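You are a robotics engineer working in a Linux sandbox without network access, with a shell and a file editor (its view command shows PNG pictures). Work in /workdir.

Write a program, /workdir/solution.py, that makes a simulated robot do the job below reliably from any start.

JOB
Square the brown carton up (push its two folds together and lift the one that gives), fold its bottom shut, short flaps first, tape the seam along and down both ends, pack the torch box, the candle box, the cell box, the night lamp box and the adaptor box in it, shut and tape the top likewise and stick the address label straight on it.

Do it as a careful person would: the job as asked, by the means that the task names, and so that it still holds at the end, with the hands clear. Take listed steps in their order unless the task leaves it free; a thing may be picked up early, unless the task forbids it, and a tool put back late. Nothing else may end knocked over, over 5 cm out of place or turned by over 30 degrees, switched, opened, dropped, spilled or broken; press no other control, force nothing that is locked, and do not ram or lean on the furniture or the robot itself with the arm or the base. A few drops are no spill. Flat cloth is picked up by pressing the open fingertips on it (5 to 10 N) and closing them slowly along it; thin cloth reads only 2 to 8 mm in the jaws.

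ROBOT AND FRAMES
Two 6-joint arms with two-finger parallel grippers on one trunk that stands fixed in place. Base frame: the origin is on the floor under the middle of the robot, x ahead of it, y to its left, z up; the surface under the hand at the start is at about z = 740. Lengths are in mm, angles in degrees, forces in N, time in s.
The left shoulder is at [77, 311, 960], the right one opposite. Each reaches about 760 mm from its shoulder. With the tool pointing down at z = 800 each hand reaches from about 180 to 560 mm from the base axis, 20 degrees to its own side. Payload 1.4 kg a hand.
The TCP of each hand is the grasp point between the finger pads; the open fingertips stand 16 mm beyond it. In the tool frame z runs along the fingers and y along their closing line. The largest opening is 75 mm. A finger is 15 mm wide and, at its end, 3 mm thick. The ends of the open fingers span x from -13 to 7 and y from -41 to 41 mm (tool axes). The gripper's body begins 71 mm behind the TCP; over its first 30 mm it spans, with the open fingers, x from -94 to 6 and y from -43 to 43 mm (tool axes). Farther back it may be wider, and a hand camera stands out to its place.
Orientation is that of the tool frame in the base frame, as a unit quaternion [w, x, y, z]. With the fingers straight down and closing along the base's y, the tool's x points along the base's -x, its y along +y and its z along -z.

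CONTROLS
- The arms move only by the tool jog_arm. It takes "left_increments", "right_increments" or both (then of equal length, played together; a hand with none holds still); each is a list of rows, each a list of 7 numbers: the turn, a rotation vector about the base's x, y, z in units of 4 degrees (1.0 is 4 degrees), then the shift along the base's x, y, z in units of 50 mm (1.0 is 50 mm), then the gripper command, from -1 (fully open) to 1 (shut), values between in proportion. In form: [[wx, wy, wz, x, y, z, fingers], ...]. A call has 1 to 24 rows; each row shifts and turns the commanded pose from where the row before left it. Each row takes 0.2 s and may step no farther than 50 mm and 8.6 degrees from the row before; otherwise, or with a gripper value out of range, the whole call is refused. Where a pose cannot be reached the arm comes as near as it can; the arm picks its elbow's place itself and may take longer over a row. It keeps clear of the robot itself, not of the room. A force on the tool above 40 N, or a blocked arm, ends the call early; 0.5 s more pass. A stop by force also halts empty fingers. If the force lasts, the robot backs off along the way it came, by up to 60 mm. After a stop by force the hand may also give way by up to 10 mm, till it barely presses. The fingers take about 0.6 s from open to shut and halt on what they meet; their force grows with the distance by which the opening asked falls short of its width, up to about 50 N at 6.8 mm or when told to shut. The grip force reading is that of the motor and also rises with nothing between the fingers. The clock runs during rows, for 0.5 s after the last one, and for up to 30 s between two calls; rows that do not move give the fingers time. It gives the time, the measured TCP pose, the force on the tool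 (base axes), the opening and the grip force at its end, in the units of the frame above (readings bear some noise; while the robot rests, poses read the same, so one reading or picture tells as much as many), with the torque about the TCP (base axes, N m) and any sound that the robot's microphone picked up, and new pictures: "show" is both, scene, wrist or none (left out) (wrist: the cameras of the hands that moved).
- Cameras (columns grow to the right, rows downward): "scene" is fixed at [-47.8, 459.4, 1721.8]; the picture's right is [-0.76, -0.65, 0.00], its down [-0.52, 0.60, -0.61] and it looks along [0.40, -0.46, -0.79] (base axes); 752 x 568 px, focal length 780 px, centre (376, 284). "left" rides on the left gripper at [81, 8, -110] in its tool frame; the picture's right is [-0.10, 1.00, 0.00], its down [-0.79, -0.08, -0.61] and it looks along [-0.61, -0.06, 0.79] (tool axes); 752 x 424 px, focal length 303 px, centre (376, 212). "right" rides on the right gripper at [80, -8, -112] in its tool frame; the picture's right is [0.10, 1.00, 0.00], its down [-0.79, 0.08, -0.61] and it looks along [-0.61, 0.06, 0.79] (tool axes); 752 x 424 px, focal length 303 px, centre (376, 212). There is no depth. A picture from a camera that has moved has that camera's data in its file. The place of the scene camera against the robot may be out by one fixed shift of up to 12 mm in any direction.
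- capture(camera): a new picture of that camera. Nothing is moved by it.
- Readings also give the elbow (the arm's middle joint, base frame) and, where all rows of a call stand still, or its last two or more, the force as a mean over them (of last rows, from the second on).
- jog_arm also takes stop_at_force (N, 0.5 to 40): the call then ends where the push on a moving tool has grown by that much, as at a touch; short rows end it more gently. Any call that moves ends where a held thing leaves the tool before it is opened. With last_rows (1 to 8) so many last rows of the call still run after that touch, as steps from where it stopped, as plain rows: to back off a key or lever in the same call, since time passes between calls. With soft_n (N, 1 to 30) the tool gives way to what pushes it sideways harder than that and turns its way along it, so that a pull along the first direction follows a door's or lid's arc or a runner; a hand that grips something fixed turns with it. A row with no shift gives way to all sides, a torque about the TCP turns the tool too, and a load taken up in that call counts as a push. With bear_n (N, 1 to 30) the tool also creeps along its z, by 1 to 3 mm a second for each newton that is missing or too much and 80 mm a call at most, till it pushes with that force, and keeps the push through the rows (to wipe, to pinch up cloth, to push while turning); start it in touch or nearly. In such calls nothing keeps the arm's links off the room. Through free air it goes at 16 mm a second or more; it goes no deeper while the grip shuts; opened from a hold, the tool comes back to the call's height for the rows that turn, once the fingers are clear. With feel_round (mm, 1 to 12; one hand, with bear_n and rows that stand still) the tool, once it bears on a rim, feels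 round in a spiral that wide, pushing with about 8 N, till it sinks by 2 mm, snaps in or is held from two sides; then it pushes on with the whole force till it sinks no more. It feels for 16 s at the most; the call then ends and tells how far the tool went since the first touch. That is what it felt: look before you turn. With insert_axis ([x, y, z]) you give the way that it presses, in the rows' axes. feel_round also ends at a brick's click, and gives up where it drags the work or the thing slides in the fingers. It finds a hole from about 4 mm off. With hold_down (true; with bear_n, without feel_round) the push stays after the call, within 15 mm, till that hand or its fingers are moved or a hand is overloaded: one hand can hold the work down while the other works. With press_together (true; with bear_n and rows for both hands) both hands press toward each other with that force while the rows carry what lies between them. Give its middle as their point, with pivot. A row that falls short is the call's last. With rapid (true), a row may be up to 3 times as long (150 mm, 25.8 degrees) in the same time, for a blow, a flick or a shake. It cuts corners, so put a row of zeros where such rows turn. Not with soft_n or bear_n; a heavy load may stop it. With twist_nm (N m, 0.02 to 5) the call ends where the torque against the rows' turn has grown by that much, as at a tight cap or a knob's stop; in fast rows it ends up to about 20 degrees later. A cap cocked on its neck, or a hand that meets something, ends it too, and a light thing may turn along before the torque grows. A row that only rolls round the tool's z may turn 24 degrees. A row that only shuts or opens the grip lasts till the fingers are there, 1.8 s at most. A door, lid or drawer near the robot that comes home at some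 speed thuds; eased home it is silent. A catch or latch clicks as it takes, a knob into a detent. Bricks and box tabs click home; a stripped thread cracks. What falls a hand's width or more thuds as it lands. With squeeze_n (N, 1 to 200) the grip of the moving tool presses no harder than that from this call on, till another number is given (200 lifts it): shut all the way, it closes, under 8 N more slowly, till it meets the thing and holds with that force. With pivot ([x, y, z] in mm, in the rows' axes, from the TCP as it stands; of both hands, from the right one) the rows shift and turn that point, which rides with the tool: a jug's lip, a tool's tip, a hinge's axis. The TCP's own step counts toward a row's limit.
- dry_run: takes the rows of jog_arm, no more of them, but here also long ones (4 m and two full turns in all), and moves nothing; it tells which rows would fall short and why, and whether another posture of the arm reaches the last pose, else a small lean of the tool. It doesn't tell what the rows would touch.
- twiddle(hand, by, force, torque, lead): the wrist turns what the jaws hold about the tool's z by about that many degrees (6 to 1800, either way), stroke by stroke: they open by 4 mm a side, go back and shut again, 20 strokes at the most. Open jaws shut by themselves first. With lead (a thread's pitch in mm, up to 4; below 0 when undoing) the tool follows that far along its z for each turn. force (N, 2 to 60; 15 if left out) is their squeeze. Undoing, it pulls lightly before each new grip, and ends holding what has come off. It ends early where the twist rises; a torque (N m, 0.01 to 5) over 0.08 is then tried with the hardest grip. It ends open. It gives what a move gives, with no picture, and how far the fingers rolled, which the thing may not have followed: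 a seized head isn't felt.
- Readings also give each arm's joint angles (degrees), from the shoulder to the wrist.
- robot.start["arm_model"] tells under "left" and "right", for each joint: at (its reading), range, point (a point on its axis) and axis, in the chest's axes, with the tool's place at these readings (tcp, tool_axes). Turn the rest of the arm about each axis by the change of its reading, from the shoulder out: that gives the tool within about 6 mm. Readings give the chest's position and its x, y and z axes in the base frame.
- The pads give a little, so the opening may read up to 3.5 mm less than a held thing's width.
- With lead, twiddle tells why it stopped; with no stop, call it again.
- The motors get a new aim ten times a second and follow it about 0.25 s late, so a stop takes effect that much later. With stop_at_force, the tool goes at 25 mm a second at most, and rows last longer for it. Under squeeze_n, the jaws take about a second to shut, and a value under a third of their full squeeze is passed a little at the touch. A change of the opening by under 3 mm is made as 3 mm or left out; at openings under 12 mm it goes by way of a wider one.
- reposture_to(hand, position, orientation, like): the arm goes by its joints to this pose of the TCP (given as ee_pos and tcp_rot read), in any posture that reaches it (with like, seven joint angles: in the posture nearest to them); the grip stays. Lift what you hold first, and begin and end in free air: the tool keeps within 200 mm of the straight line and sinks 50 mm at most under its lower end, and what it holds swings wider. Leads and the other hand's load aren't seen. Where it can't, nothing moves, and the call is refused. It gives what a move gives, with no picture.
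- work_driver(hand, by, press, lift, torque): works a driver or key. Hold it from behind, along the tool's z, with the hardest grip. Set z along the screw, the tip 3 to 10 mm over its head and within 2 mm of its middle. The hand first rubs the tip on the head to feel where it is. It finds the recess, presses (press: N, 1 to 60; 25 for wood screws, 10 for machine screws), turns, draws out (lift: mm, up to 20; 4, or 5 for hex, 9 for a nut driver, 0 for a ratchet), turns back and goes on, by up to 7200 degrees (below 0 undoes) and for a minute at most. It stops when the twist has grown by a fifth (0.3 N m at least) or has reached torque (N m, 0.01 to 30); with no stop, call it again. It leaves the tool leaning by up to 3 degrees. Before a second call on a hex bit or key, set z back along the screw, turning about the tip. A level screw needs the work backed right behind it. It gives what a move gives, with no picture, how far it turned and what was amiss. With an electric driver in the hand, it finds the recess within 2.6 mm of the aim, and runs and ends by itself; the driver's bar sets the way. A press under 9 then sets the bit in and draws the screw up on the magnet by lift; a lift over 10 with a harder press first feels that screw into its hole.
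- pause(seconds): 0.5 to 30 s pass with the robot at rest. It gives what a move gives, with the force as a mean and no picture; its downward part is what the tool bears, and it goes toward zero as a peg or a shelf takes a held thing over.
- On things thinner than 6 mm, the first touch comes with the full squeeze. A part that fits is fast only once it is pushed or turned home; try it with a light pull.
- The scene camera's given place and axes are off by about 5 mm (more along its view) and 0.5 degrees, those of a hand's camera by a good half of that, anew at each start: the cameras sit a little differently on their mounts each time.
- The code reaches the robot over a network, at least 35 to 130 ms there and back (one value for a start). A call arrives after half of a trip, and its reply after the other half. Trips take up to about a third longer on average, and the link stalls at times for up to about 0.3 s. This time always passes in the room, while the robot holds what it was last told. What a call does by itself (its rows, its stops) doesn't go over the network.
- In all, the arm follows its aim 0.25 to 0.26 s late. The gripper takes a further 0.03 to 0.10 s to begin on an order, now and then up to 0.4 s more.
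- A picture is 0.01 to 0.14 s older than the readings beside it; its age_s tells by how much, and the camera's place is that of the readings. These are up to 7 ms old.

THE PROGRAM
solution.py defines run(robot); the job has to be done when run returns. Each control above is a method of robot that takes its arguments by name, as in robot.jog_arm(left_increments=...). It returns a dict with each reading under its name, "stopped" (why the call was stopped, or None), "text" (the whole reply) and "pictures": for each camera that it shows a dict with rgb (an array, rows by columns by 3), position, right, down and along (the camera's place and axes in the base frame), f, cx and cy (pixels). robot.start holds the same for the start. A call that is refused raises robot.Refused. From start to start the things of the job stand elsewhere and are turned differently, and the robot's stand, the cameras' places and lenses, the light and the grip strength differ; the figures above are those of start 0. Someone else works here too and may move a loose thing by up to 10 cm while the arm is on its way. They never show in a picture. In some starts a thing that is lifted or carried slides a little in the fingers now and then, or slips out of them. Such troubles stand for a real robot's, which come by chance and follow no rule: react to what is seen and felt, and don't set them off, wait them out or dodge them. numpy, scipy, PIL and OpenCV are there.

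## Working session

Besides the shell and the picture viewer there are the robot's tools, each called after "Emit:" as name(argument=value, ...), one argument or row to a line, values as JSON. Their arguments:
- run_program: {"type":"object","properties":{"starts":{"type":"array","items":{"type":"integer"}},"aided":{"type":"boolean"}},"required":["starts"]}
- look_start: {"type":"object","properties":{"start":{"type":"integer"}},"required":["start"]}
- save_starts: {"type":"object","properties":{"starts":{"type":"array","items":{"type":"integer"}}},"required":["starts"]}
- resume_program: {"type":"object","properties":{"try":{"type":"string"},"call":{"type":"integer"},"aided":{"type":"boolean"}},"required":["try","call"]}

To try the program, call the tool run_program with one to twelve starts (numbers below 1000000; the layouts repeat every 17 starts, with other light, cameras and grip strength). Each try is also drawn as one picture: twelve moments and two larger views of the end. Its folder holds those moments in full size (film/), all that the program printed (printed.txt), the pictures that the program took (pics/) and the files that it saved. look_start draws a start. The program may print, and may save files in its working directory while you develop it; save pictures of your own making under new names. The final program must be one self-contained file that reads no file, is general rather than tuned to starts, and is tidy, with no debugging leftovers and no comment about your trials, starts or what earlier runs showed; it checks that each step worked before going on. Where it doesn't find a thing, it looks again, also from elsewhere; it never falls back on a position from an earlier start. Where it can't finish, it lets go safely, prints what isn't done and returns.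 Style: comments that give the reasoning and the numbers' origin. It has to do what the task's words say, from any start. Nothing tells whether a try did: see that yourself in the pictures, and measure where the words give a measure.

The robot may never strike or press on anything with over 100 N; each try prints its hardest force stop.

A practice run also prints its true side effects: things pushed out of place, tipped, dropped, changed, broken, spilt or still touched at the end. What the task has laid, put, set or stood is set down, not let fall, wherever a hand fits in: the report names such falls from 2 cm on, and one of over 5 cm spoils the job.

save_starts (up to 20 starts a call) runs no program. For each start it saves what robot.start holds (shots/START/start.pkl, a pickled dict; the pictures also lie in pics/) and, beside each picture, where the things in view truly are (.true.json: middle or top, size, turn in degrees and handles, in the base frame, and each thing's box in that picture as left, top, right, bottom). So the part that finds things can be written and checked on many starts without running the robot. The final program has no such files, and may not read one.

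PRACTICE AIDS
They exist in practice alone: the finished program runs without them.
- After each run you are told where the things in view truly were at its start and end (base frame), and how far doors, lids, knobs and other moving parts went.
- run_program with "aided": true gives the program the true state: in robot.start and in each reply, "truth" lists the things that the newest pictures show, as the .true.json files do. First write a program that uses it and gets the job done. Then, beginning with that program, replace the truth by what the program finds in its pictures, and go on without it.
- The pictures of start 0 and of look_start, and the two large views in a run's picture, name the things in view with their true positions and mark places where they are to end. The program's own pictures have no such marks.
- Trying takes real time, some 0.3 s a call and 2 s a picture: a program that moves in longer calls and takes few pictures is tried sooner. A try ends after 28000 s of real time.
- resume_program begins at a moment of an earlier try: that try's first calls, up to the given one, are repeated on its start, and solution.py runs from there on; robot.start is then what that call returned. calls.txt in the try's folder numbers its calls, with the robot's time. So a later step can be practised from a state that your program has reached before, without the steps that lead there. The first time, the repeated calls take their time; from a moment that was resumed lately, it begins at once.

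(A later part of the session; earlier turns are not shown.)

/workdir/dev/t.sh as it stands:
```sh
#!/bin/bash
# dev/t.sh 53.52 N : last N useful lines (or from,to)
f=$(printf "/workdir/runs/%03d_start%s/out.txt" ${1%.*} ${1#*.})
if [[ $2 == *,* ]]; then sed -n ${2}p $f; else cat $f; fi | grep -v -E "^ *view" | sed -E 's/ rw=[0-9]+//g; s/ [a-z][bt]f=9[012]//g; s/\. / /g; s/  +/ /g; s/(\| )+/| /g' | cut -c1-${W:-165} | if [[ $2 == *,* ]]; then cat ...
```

```bash
cd /workdir; wc src/*.py
```

```text
   130    459   3764 src/a_geometry.py
   126    910   6280 src/b_arm.py
   177    940   8352 src/c_motion.py
   225   1504  10813 src/d_things.py
   194   1197   9871 src/e_plan.py
   309   2196  17276 src/f_vision.py
   273   1841  15393 src/g_watch.py
   648   4523  34623 src/h_carton.py
   303   2001  15901 src/i_tape.py
   178   1194   9310 src/j_pack.py
    78    478   4009 src/k_label.py
    73    321   2941 src/z_run.py
  2714  17564 138533 total
```

```bash
cd /workdir; sed -n '/^class Pusher/,$p' src/h_carton.py
```

```text
class Pusher:
    """A hand that folds one flap to the angle `last`. Its fingers straddle the flap and the outer
    one pushes with its pad: on the slippery back of a finger, the tube would slide and fold flat.
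    Above the flap they shut, and roll so that the palm fits between the other flaps. A row is the
    hand's lean, tilt and roll, each at first and at last, and its place along the flap. A first
    roll below 0 means the other finger."""

    def __init__(self, hand, carton, side, last, row):
        self.hand, self.carton, self.side, self.last, self.row = hand, carton, side, last, row
        self.angle, self.force = carton.flaps[UPPER, side], 4.0

    def flap(self, angle):
        return self.carton.flap(self.side, UPPER, angle)

    def opening(self, angle):
        return 34 * (angle <= 60)

    def touch(self, angle, out=0):
        row, flap, share = self.row, self.flap(angle), max(angle, 0) / self.last
        lean, tilt = (row[..., i] + (row[..., i + 1] - row[..., i]) * share for i in (0, 2))
        finger = np.sign(row[..., 4])
        roll = 78 * finger + row[..., 4] + row[..., 5] * np.interp(angle, (60, min(self.last, 115)), (0, 1))
        attitude = self.carton.wall(self.side) @ ry(lean) @ rx(tilt) @ rz(roll) @ DOWN
        # Near the flap's edge the push is light; later the tips keep further from slipping off it.
        lever = np.interp(angle, (0, 50, 80, 150), (62, 60, 54, 48))
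        pose, spot = touching(attitude, place(flap, vec(CARD + out, row[..., 6], lever)), -flap[:3, 0])
        inward = vec(0, finger * self.opening(angle) / 2, 0)
        return pose @ shift(inward), spot - inward

    def over(self):
        return raised(30) @ self.touch(self.angle, 12)[0]


def plan_pushers(bot, carton, sides, lasts, places=(0, 0)):
    """A pusher for each hand, for two opposite flaps."""
    others, folding = bot.blocks("carton"), [(side, UPPER) for side in sides]

    def pushers(rows):
        return [Pusher(hand, carton, *job) for hand, *job in zip(HANDS, sides, lasts, np.split(rows, 2, -1))]

    def risk(rows):
        both = pushers(rows)
        total = 0.03 * ((rows / ((40, 90, 20, 40, 90, 120, 900) * 2)) ** 2).sum(-1)
        total = total + sum(0.2 * nearness(bot.arm[p.hand].joints(p.over())[0][:, 2] - STRETCHED, 4) for p in both)
        for stage in (-90, 60, 74, 105, 180)[:4 + (max(lasts) > 105)]:
            angles = np.clip(stage, [p.angle for p in both], lasts)
            now, openings = carton.folded(sides, angles), {p.hand: p.opening(a) for p, a in zip(both, angles)}
            tools = {p.hand: p.touch(angle, 12 * (stage < 0))[0] for p, angle in zip(both, angles)}
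            pushes = {p.hand: (-6 * now.flap(p.side)[:3, 0], vec(0, 0, TIP)) for p in both if stage > 0}
            total = total + bot.risk(tools, openings, others + now.blocks(folding), [now.panel(*f) for f in folding],
                                     pushes=pushes)
            for p in both:      # only the very tips are to touch, and the inner one not at all
                tool, flap = tools[p.hand], now.flap(p.side)
                fingers = hand_balls(openings[p.hand])[:FINGER_COUNT]
                shanks = move_balls(tool, fingers[fingers[:, 2] < -10])
                total = total + nearness(gaps(shanks, [now.panel(p.side, UPPER)]).min(-1), 2)
                if not openings[p.hand]:
                    total = total + nearness(-tool[..., :3, 2] @ flap[:3, 0] - 0.1, 0.05)
                if stage == 74:     # the inner finger comes in over the flap's edge
                    total = total + nearness(np.sign(p.row[:, 4]) * (tool[..., :3, 1] @ flap[:3, 0]) + 0.05, 0.05)
        return total

    low, high = ([value for at in places for value in (*bounds, at + play)]
                 for bounds, play in (((-5, -25, -40, -40, -24, -100), -3), ((28, 50, 40, 40, 24, 100), 3)))
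    return pushers(choose(risk, low, high, "fold the flaps", 900, 14))


def meet_flaps(bot, pushers):
    for p in pushers:
        bot.travel(p.hand, p.over(), opening=p.opening(p.angle))
    if len(pushers) == 2:
        bot.confirm_carton()
    bot.move({p.hand: p.touch(p.angle, 12)[0] for p in pushers}, learn=0.9)
    bot.settle({p.hand: p.touch(p.angle, 2)[0] for p in pushers}, 2.5)


def push_flaps(bot, pushers, angles, weight=2.0, holder=None):
    """Fold in steps, pushing harder where a flap trails. While the push is still level, a little
    `weight` on the flaps keeps the light carton from sliding. A `holder` takes half of that push."""
    for angle in [a for a in angles if a > min(p.angle for p in pushers)]:
        poses, pushes, down = {}, {}, np.interp(angle, (20, 50), (weight, 0))
        for p in pushers:
            p.angle = max(angle, p.angle)
            bot.arm[p.hand].opening = p.opening(p.angle)
            poses[p.hand], spot = p.touch(p.angle)
            pushes[p.hand] = rotate(p.flap(p.angle), (-p.force, 0, -down)), spot
        if holder:
            poses[holder.hand], spot = holder.touch(holder.angle)
            pushes[holder.hand] = holder.force * DOWNWARD - pushes[pushers[0].hand][0] * (0.5, 0.5, 0), spot
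        bot.move(poses, pushes, 60)
        for p in pushers:
            astray = rotate(inverse(p.flap(p.angle)), place(bot.arm[p.hand].pose - poses[p.hand], pushes[p.hand][1]))
            p.behind = astray  # DEBUG
            bot.things["carton"].flaps[UPPER, p.side] = p.angle - astray[0]     # a millimetre makes a degree
            if norm(astray) > 26 or angle > 80 and bot.arm[p.hand].width > 0.5:
                raise Trouble("a flap jams")
            # A hand gives by 0.3 N a mm. Deep in the carton it truly trails more than it reads.
            p.force = np.clip(p.force + 0.3 * astray[0], 3.8 if angle > 140 else 2, HARDEST_PUSH)
        log("   ", angle, *[a for p in pushers for a in (p.hand[0], p.behind.round(), p.force)]); 30 < angle < 65 and peek(bot)  # DEBUG
    peek(bot)  # DEBUG


def hold_flap(bot, pusher, force):
    """Bear down on a shut flap, which also holds the carton still."""
    pusher.angle, pusher.force = pusher.last + 1, force
    for share in (0.5, 1):
        bot.press(pusher.hand, pusher.touch(pusher.angle), share * force)


def leave_flaps(bot, pushers, rest):
    """Let the flaps spring back against the fingertips, and lift these off."""
    bot.move({p.hand: [p.touch((p.last + rest) / 2, 3)[0], p.touch(rest, 3)[0], raised(15) @ p.touch(rest, 15)[0] @ raised(-20)]
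              for p in pushers}, speed=100)
    bot.things["carton"].flaps[UPPER, [p.side for p in pushers]] = rest


def shut_last_flap(bot, left, right):
    """The left flap, held down, keeps both short ones out of the right one's way."""
    push_flaps(bot, [right], LONG_STEPS + (SHUT,), 0.5, left)
    bot.wait(6)
    leave_flaps(bot, [left, right], KEPT * SHUT)
    if bot.look("carton", HANDS, carton_freedom(3, 15)).flaps[UPPER].min() < 38:
        raise Trouble("a flap sprang open again")


def fold_bottom(bot, attempt):
    """The empty tube slides easily, so opposite flaps are begun at once and the pushes cancel."""
    carton = back_to_work(bot, attempt)
    if carton.flaps[UPPER, [LEFT, RIGHT]].max() < 30:
        short = plan_pushers(bot, carton, (NEAR, FAR), (OVERFOLD, OVERFOLD))
        bot.rest("right")
        meet_flaps(bot, short)
        push_flaps(bot, short, SHORT_STEPS + (OVERFOLD, OVERFOLD + 4 * attempt))
        bot.wait(8 + 5 * attempt)
        leave_flaps(bot, short, KEPT * OVERFOLD)
        carton = bot.look("carton", HANDS, carton_freedom(flaps=15))
        if carton.flaps[UPPER, [NEAR, FAR]].min() < 80:
            raise Trouble("a flap sprang open again")
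    left, right = long = plan_pushers(bot, carton, (LEFT, RIGHT), (SHUT, SHUT))
    bot.rest("right")
    meet_flaps(bot, long)
    if left.angle < 30:
        push_flaps(bot, long, LONG_STEPS[:4])
    right.force = 2.5 * (right.angle > 30)
    push_flaps(bot, [left], LONG_STEPS, holder=right)
    hold_flap(bot, left, 20)
    right.force = 6.0
    shut_last_flap(bot, left, right)


def make_way(bot, holder, left):
    """Swing the hand that holds a short flap out of the left flap's way, about its fingertips.
    The right flap may be brushed aside by it."""
    carton = bot.things["carton"].folded([RIGHT], -12)
    swept = [carton.folded([LEFT], angle).panel(LEFT, UPPER) for angle in np.linspace(15, SHUT, 7)]
    balls = hand_balls(0)
    balls[:, 3] += 0.2 * np.minimum(TIP - balls[:, 2], 90)      # for a true lean that is 10 degrees off

    def swung(by):
        return Pusher("right", holder.carton, holder.side, holder.last, holder.row + by @ np.eye(7)[1:6:2])

    def risk(by):
        held = {"right": swung(by).touch(holder.last)[0]}
        total = nearness(gaps(move_balls(held["right"], balls), swept).min(-1), 4) + 0.1 * norm(by / 30) ** 2
        total = total + bot.risk(held, 0, bot.blocks("carton") + [carton.panel(RIGHT, UPPER)], alone=True)
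        return total + sum(bot.risk({"left": tool, **held}, {"left": 34, "right": 0}, [], margin=4)
                           for tool in [left.over()] + [left.touch(angle)[0] for angle in (30, 60, SHUT)]) / 2

    holder.row = swung(choose(risk, (-20, -10, -40), (20, 25, 40), "make way for the flap")).row
    hold_flap(bot, holder, holder.force)


def fold_top(bot, attempt):
    """The boxes lie under the far flap, so it can't be creased hard enough to stay down. The right
    hand holds it until the left long flap lies on it."""
    if not attempt:
        bot.look("carton", HANDS, carton_freedom(3, 15))
    carton, far = back_to_work(bot, attempt), None
    left, right = plan_pushers(bot, carton.folded((NEAR, FAR), 90), (LEFT, RIGHT), (SHUT, SHUT), (-12, 10))
    bot.rest("right")
    if left.angle < 30:
        close, far = short = plan_pushers(bot, carton, (NEAR, FAR), (OVERFOLD, 98), (20, -24))
        meet_flaps(bot, short)
        push_flaps(bot, short, SHORT_STEPS[:6], 1)
        hold_flap(bot, far, 25)
        push_flaps(bot, [close], SHORT_STEPS + (OVERFOLD, OVERFOLD + 4 * attempt), holder=far)
        bot.wait(8 + 5 * attempt)
        leave_flaps(bot, [close], KEPT * OVERFOLD)
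        make_way(bot, far, left)
    meet_flaps(bot, [left])
    push_flaps(bot, [left], LONG_STEPS, 0.5, far)
    hold_flap(bot, left, 22)
    if far:
        leave_flaps(bot, [far], 86)
    meet_flaps(bot, [right])
    shut_last_flap(bot, left, right)
```

```bash
cd /workdir; grep -n "fold_bottom\|jam" runs/060_start68/out.txt | head -20; dev/t.sh 60.68 1,140 | cut -c1-200 | tail -100
```

```text
102:!! TROUBLE a flap jams
136:!! TROUBLE a flap jams
 by left 0
 see #64 adaptor box 0.94 [513 74 760.] -114.9 err [ 3 -2 0.] -0.2 tilt 0
 width 49.8
 plan slide the carton [-13.7 15.7 9.1 0.9 -3.5 0.1] risk 0.01
 early [-0.1 -0.3 -0.4]
 see #89 carton 0.94 [ 406 -149 747.] -107.5 c 2.7 [0 0 0 0.] err [-2 0 -0.] | [428, -74, 742] yaw -107.0 tilt 0 lw=2
 plan stand the carton [439.7 -33.9 -37.8] risk 0.29
 plan square up [ 17 -3 20.5 10.8 -30 ] risk 0.07
 see #94 carton 0.93 [ 406 -150 747.] -107.1 c 1.9 [ 0 -2 -0 1.] err [-2 -1 1.] | [428, -74, 742] yaw -107.0 tilt 0 lw=2
 slid [-123.2 19.7 7.1]
 pin 0.1 7.0 1.3 3.2
 #103 [428, -74, 742] yaw -107.0 tilt 0 lw=2
 table -2.0 [ 1 -0.1 1.9]
 meet [ 0.1 -1.1 1.2] [ 0.4 -2.7 -0.3]
 meet [-0.1 -4.2 0.5] [-1.6 -8.3 3.6]
 13 [ 8 -7 -2.] 41.8 [ 0 -7 -1.] 2.5
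 25 [ 9 -4 -2.] 41.8 [-0 -5 -3.] 2.7
 36 [6 2 1.] 41.8 [ 1 -5 -3.] 2.9
 #118 [428, -74, 742] yaw -107.0 tilt 0 bbf=3 lw=36
 see #127 carton 0.95 [ 415 -144 758.] -105.8 c 11.1 [0 0 0 0.] err [-2 -1 -0.] | [434, -69, 742] yaw -106.0 tilt 0 lw=11
 plan stand the carton [442.3 -29.2 -37.9] risk 0.29
 plan square up [ 3 -2.7 0 16.2 -15.2] risk 0.04
 see #132 carton 0.89 [ 419 -142 757.] -105.6 c 10.9 [ 1 -1 -0 1.] err [ 3 2 -0.] | [434, -69, 742] yaw -106.0 tilt 0 lw=11
 24 [-2 9 11.] 40.1 [-1 -7 -0.] 2.5
 37 [-3 5 9.] 39.9 [-2 -5 -1.] 2.0
 49 [-3 3 5.] 40.1 [-3 -5 0.] 2.0
 62 [-4 -1 -3.] 44.3 [-2 -8 3.] 2.0
 75 [ 1 -3 -5.] 57.5 [ -2 -13 9.] 2.3
 87 [-4 7 -9.] 67.2 [-0 -6 6.] 2.8
 100 [-5 4 1.] 63.4 [-0 -2 9.] 3.7
 #146 [435, -61, 743] yaw -106.0 tilt 1 lw=97
 112 [-4 3 5.] 66.6 [-0 -1 7.] 3.5
 124 [-3 1 5.] 71.0 [-1 0 4.] 3.0
 135 [-2 -1 5.] 73.9 [-1 -0 4.] 2.5
 #152 [435, -61, 742] yaw -106.0 tilt 0 lw=134
 see #159 carton 0.93 [433 -70 818.] -106.5 c 90.6 [0 0 0 0.] err [-2 -1 -0.] | [432, -65, 742] yaw -106.0 tilt 0 lw=90
== 1 standing it up call 159 t=256 cpu=32
 plan stand the carton [437.8 -29.4 -37.1] risk 0.29
 plan carry the carton [-11.7 -32.3 1 14 22 ] risk 0.12
 by left 1
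 see #164 carton 0.95 [435 -71 818.] -106.5 c 90.3 [ 1 -1 0 2.] err [ 0 -3 -0.] | [432, -65, 742] yaw -106.0 tilt 0 lw=90
 see #177 carton 0.94 [431 -21 864.] -37.5 c 83.4 [-2 -2 0 3.] err [ 2 0 -3.] | [374, -72, 866] yaw -37.0 tilt 90 lw=83
 plan stand the carton [438.6 -32.9 -37.8] risk 0.29
== 2 folding its bottom call 177 t=286 cpu=37
 plan fold the flaps [ 27.7 13.4 1.3 3.3 -24 -78.9 1.1 28 13.4 39.5 19.2 0.2 46.3 0.4] risk 0.93
 why | |
 see #183 carton 0.96 [430 -20 866.] -37.3 c 83.4 [-2 -1 -1 1.] err [ 0 1 -0.] | [374, -72, 866] yaw -37.0 tilt 90 lw=83
 6 l [-6 -1 1.] 2.3 r [-6 -1 -3.] 2.3
 20 l [ 7 0 -7.] 4.4 r [ 8 -0 -7.] 4.7
 40 l [ 3 0 -7.] 5.4 r [ 8 1 -8.] 7.0
 #190 [376, -72, 866] yaw -37.0 tilt 90 fbf=-2 lbf=37 lw=83 rbf=30
 60 l [ 5 1 -7.] 6.9 r [ 5 0 -7.] 8.3
 #192 [377, -72, 866] yaw -37.0 tilt 90 bbf=-5 fbf=-6 lbf=55 lw=83 rbf=52
 80 l [-8 -1 7.] 4.4 r [-18 -8 2.] 3.0
 96 l [-2 0 4.] 3.7 r [-5 -7 4.] 2.0
 115 l [-0 1 2.] 3.5 r [ 5 -6 3.] 3.6
 132 l [-3 -0 -0.] 2.8 r [ 6 -2 -5.] 5.2
 143 l [ 1 -0 -0.] 3.8 r [-0 -2 -4.] 5.1
 150.0 l [-5 -1 -1.] 3.8 r [-1 -2 -4.] 4.7
 150.0 l [-5 -1 -1.] 3.8 r [-1 -2 -4.] 4.3
 #200 [377, -71, 866] yaw -38.0 tilt 90 bbf=-3 fbf=-2 lbf=148 lw=88 rbf=148
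 see #207 carton 0.93 [429 -17 863.] -38.7 c 87.7 [87 -4 90 1.] err [ 0 0 -4.] | [376, -71, 866] yaw -38.0 tilt 90 bbf=-3 fbf=-2 lbf=89 lw=88 rbf=89
 plan fold the flaps [ 15 50 -32.2 -22.2 -0.2 -29.9 -3 28 50 -3.4 -9.3 -15.8 -19.6 0.4] risk 0.21
 see #213 carton 0.92 [430 -20 865.] -39.1 c 88.1 [86 -6 85 1.] err [ 1 -2 -2.] | [376, -71, 866] yaw -38.0 tilt 90 bbf=-3 fbf=-2 lbf=89 lw=88 rbf=89
 4 l [-4 4 -1.] 2.7 r [-6 -2 0.] 2.1
 12 l [ 3 3 -3.] 3.7 r [ 4 -1 -5.] 3.3
 25 l [11 3 -6.] 7.1 r [ 10 -1 -13.] 6.4
!! TROUBLE a flap jams
 #220 [376, -68, 866] yaw -38.0 tilt 90 bbf=37 btf=4 fbf=14 ftf=-2 lbf=89 lw=88 rbf=89
 see #229 carton 0.95 [449 10 860.] -39.5 c 87.5 [85 14 87 4.] err [-0 -0 -6.] | [396, -43, 866] yaw -39.0 tilt 90 bbf=15 btf=2 fbf=2 lbf=89 lw=87 rbf=89
 plan fold the flaps [ 28 17.4 -22.3 -0.6 -24 -80.2 -2.9 28 14.9 32.5 22.7 7.6 47.4 -2.5] risk 1.25
 why | palm:5
 see #235 carton 0.87 [448 10 865.] -39.0 c 87.9 [86 14 90 7.] err [-1 -1 -4.] | [396, -43, 866] yaw -39.0 tilt 90 bbf=15 btf=2 fbf=2 lbf=89 lw=87 rbf=89
 96 l [-9 1 -4.] 2.0 r [-7 -2 -1.] 2.0
 115 l [-4 -1 -1.] 2.0 r [-1 -0 0.] 2.0
 132 l [ 0 -1 -0.] 2.0 r [ 6 3 -7.] 3.8
 143 l [-1 -1 1.] 3.8 r [-1 1 -6.] 3.8
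 150.0 l [-11 -1 -0.] 3.8 r [-0 1 -6.] 3.8
 154.0 l [-10 -1 0.] 3.8 r [ 2 2 -7.] 4.5
 #244 [396, -43, 867] yaw -39.0 tilt 90 bbf=14 btf=2 fbf=2 lbf=162 lw=88 rbf=145
 see #251 carton 0.96 [449 11 862.] -39.4 c 87.7 [86 13 99 2.] err [ 0 1 -3.] | [396, -43, 866] yaw -39.0 tilt 90 bbf=14 fbf=2 lbf=99 lw=87 rbf=89
 plan fold the flaps [ 25.8 50 -37.5 -25.7 -2.6 -37.4 -0.1 18.6 50 7.4 -14.9 -8.1 -75.2 -2.5] risk 0.24
 see #257 carton 0.93 [453 11 865.] -39.6 c 88.0 [86 14 93 -1.] err [ 4 1 -1.] | [396, -43, 866] yaw -39.0 tilt 90 bbf=14 fbf=2 lbf=99 lw=87 rbf=89
 4 l [-7 4 2.] 2.0 r [-6 -2 -3.] 2.2
 12 l [-4 4 -1.] 2.0 r [ 2 -1 -9.] 2.7
 25 l [ 5 3 -5.] 3.4 r [ 9 -0 -14.] 5.5
 42 l [12 2 -9.] 6.9 r [ 12 0 -17.] 9.2
 #265 [399, -39, 866] yaw -38.0 tilt 90 bbf=34 btf=3 fbf=18 lbf=99 lw=87 rbf=89
 #266 [399, -39, 866] yaw -38.0 tilt 90 bbf=34 btf=3 fbf=18 lbf=99 lw=87 rbf=89
 60 l [ 4 2 -11.] 8.2
 #268 [399, -39, 866] yaw -38.0 tilt 90 bbf=62 btf=3 fbf=18 lbf=99 lw=87 rbf=89
 74 l [-11 4 -2.] 5.0
 86 l [0 3 2.] 5.1
 #271 [405, -31, 866] yaw -38.0 tilt 90 btf=10 fbf=9 lbf=99 lw=87
 60 r [ 6 1 -23.] 7.8
 #275 [411, -24, 866] yaw -38.0 tilt 91 btf=16 fbf=6 ftf=-7 lbf=99 lw=87
 74 r [ 5 6 -24.] 9.3
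!! TROUBLE a flap jams
 #278 [439, -4, 866] yaw -62.0 tilt 90 btf=10 fbf=-22 ftf=-6 lbf=104 lw=92 rbf=93
 see #288 carton 0.94 [504 7 862.] -62.4 c 87.3 [103 95 97 -9.] err [ 2 1 -4.] | [431, -23, 866] yaw -62.0 tilt 90 bbf=53 btf=7 fbf=-9 lbf=99 lw=87 rbf=89
```

```bash
cd /workdir; sed -n '1,/^class Pusher/p' src/h_carton.py | head -60; cat dev/t.sh; ls runs/060_start68 runs/060_start68/pics | head -120
```

```text
# ---------------------------------------------------------------------------------------------
# Squaring the carton up. It lies flat on one long wall. The hands push its two folds together,
# and the right one lifts its fold as that gives. Dead flat, the folds are in line and only jam;
# so it is first opened a little with the left hand on the ledge that shows of the lower layer.
# A row is the left hand's (lean, tilt, place) and the right one's (pitch, place).
# ---------------------------------------------------------------------------------------------

LEDGE = -(DEPTH / 2 + FLAP)     # where the lower long flap ends, 4 mm beyond the short one on it
CAGE = 29.5, 51.0               # how far from the fold the fingertips lie on its two walls
BESIDE = 27.0                   # drawn out this far, the lower finger passes the fold by 1 cm
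AJAR = 7.0                      # from this angle on, the folds give to a push
CRACKED = 36.0                  # any wider, and the upper layer meets the hand on the ledge
WALL_STOP = 135.0               # creases spring back by a third, so from here to square
# 20 N let the table's friction take the other hand's push. The tips' sloping end would slide off
# the ledge without a push ahead.
PINNING = vec(4, 0, -20)
SQUARING_BOUNDS = {False: ((17, -35, -20, -10, -42), (24, 15, 35, 45, -30)),    # flat
                   True: ((-15, -25, 0, -10, -42), (45, 25, 0, 45, 20))}        # ajar


def pin(bed, row, ahead, height):
    """Shut fingertips on the ledge, turned by 9 degrees so that their roots clear the rising flaps."""
    attitude = bed @ ry(-row[..., 0]) @ rx(row[..., 1]) @ rz(-99) @ DOWN
    return touching(attitude, place(bed, vec(LEDGE + ahead, row[..., 2], height)), DOWNWARD)


def chock(bed, row, angle, out=0, height=0):
    """Shut fingertips on the table, against the lower fold. They lean away as its wall rises."""
    attitude = bed @ rx(-max(0, angle - 58)) @ ry(-row[..., 0]) @ rz(row[..., 1]) @ DOWN
    return touching(attitude, place(bed, vec(row[..., 4], LENGTH / 2 + 9 + out, height)), DOWNWARD)


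def cage_width(angle):
    """The fingers open with the fold; held still, they would wedge on it."""
    return min(norm(vec(CAGE[1] - CAGE[0] * cos(max(angle, 55)), CAGE[0] * sin(max(angle, 55)))), FULL_OPENING)


def cage(bed, row, angle, out=0):
    """The lower finger lies on the rising wall, the upper one on the wall that it lifts."""
    pitch, along, steep = row[..., 3], row[..., 4], max(angle, 55)
    lean = atan2(CAGE[0] * sin(steep), CAGE[1] - CAGE[0] * cos(steep))
    point = vec(along, CAGE[0] * cos(steep) - LENGTH / 2 - WIDTH * cos(angle) - out * cos(angle / 2),
                max(7 * (angle > AJAR), 2 * CARD + WIDTH * sin(angle) + out * sin(angle / 2) - CAGE[0] * sin(steep)))
    spot = vec(10 * np.tanh(pitch / 5) - 3, -cage_width(angle) / 2, TIP)
    return bed @ shift(point) @ rx(lean) @ ry(-pitch) @ DOWN @ shift(-spot), spot


def crowding(bot, balls):
    """The risk for a carton that takes up these balls. A box only costs the work of moving it."""
    return nearness(gaps(balls, bot.blocks("carton", *BOXES) + BODY).min(-1), 4) + sum(
        0.15 * above(-gaps(balls, bot.things[name].blocks()).min(-1), -12, 6) for name in BOXES if name in bot.things)


def make_room(bot, balls):
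    for name in BOXES:
        if name in bot.things and gaps(balls, bot.things[name].blocks()).min() < 3:
            move_box(bot, name, balls)
            bot.rest("left")


#!/bin/bash
# dev/t.sh 53.52 N : last N useful lines (or from,to)
f=$(printf "/workdir/runs/%03d_start%s/out.txt" ${1%.*} ${1#*.})
if [[ $2 == *,* ]]; then sed -n ${2}p $f; else cat $f; fi | grep -v -E "^ *view" | sed -E 's/ rw=[0-9]+//g; s/ [a-z][bt]f=9[012]//g; s/\. / /g; s/  +/ /g; s/(\| )+/| /g' | cut -c1-${W:-165} | if [[ $2 == *,* ]]; then cat; else tail -$2; fi
runs/060_start68:
calls.txt
film
film.png
glances.pkl
out.txt
pics
printed.txt
shots.pkl
solution.py
state_0.pkl
state_1.pkl
state_2.pkl
trace.pkl

runs/060_start68/pics:
000_left.json
000_left.png
000_right.json
000_right.png
000_scene.json
000_scene.png
007_left.json
007_left.png
009_left.json
009_left.png
012_left.json
012_left.png
014_left.json
014_left.png
017_left.json
017_left.png
019_left.json
019_left.png
022_left.json
022_left.png
024_left.json
024_left.png
026_left.json
026_left.png
030_right.json
030_right.png
032_right.json
032_right.png
035_right.json
035_right.png
037_right.json
037_right.png
040_right.json
040_right.png
042_right.json
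042_right.png
045_right.json
045_right.png
047_right.json
047_right.png
049_right.json
049_right.png
052_scene.json
052_scene.png
056_left.json
056_left.png
057_right.json
057_right.png
058_scene.json
058_scene.png
062_left.json
062_left.png
063_scene.json
063_scene.png
078_left.json
078_left.png
079_scene.json
079_scene.png
106_left.json
106_left.png
107_right.json
107_right.png
108_scene.json
108_scene.png
111_left.json
111_left.png
112_right.json
112_right.png
113_scene.json
113_scene.png
123_left.json
123_left.png
139_scene.json
139_scene.png
147_left.json
147_left.png
148_right.json
148_right.png
149_scene.json
149_scene.png
152_left.json
152_left.png
153_right.json
153_right.png
154_scene.json
154_scene.png
169_scene.json
169_scene.png
175_scene.json
175_scene.png
181_left.json
181_left.png
182_right.json
182_right.png
183_scene.json
183_scene.png
186_left.json
186_left.png
187_right.json
187_right.png
188_scene.json
188_scene.png
200_left.json
200_left.png
```

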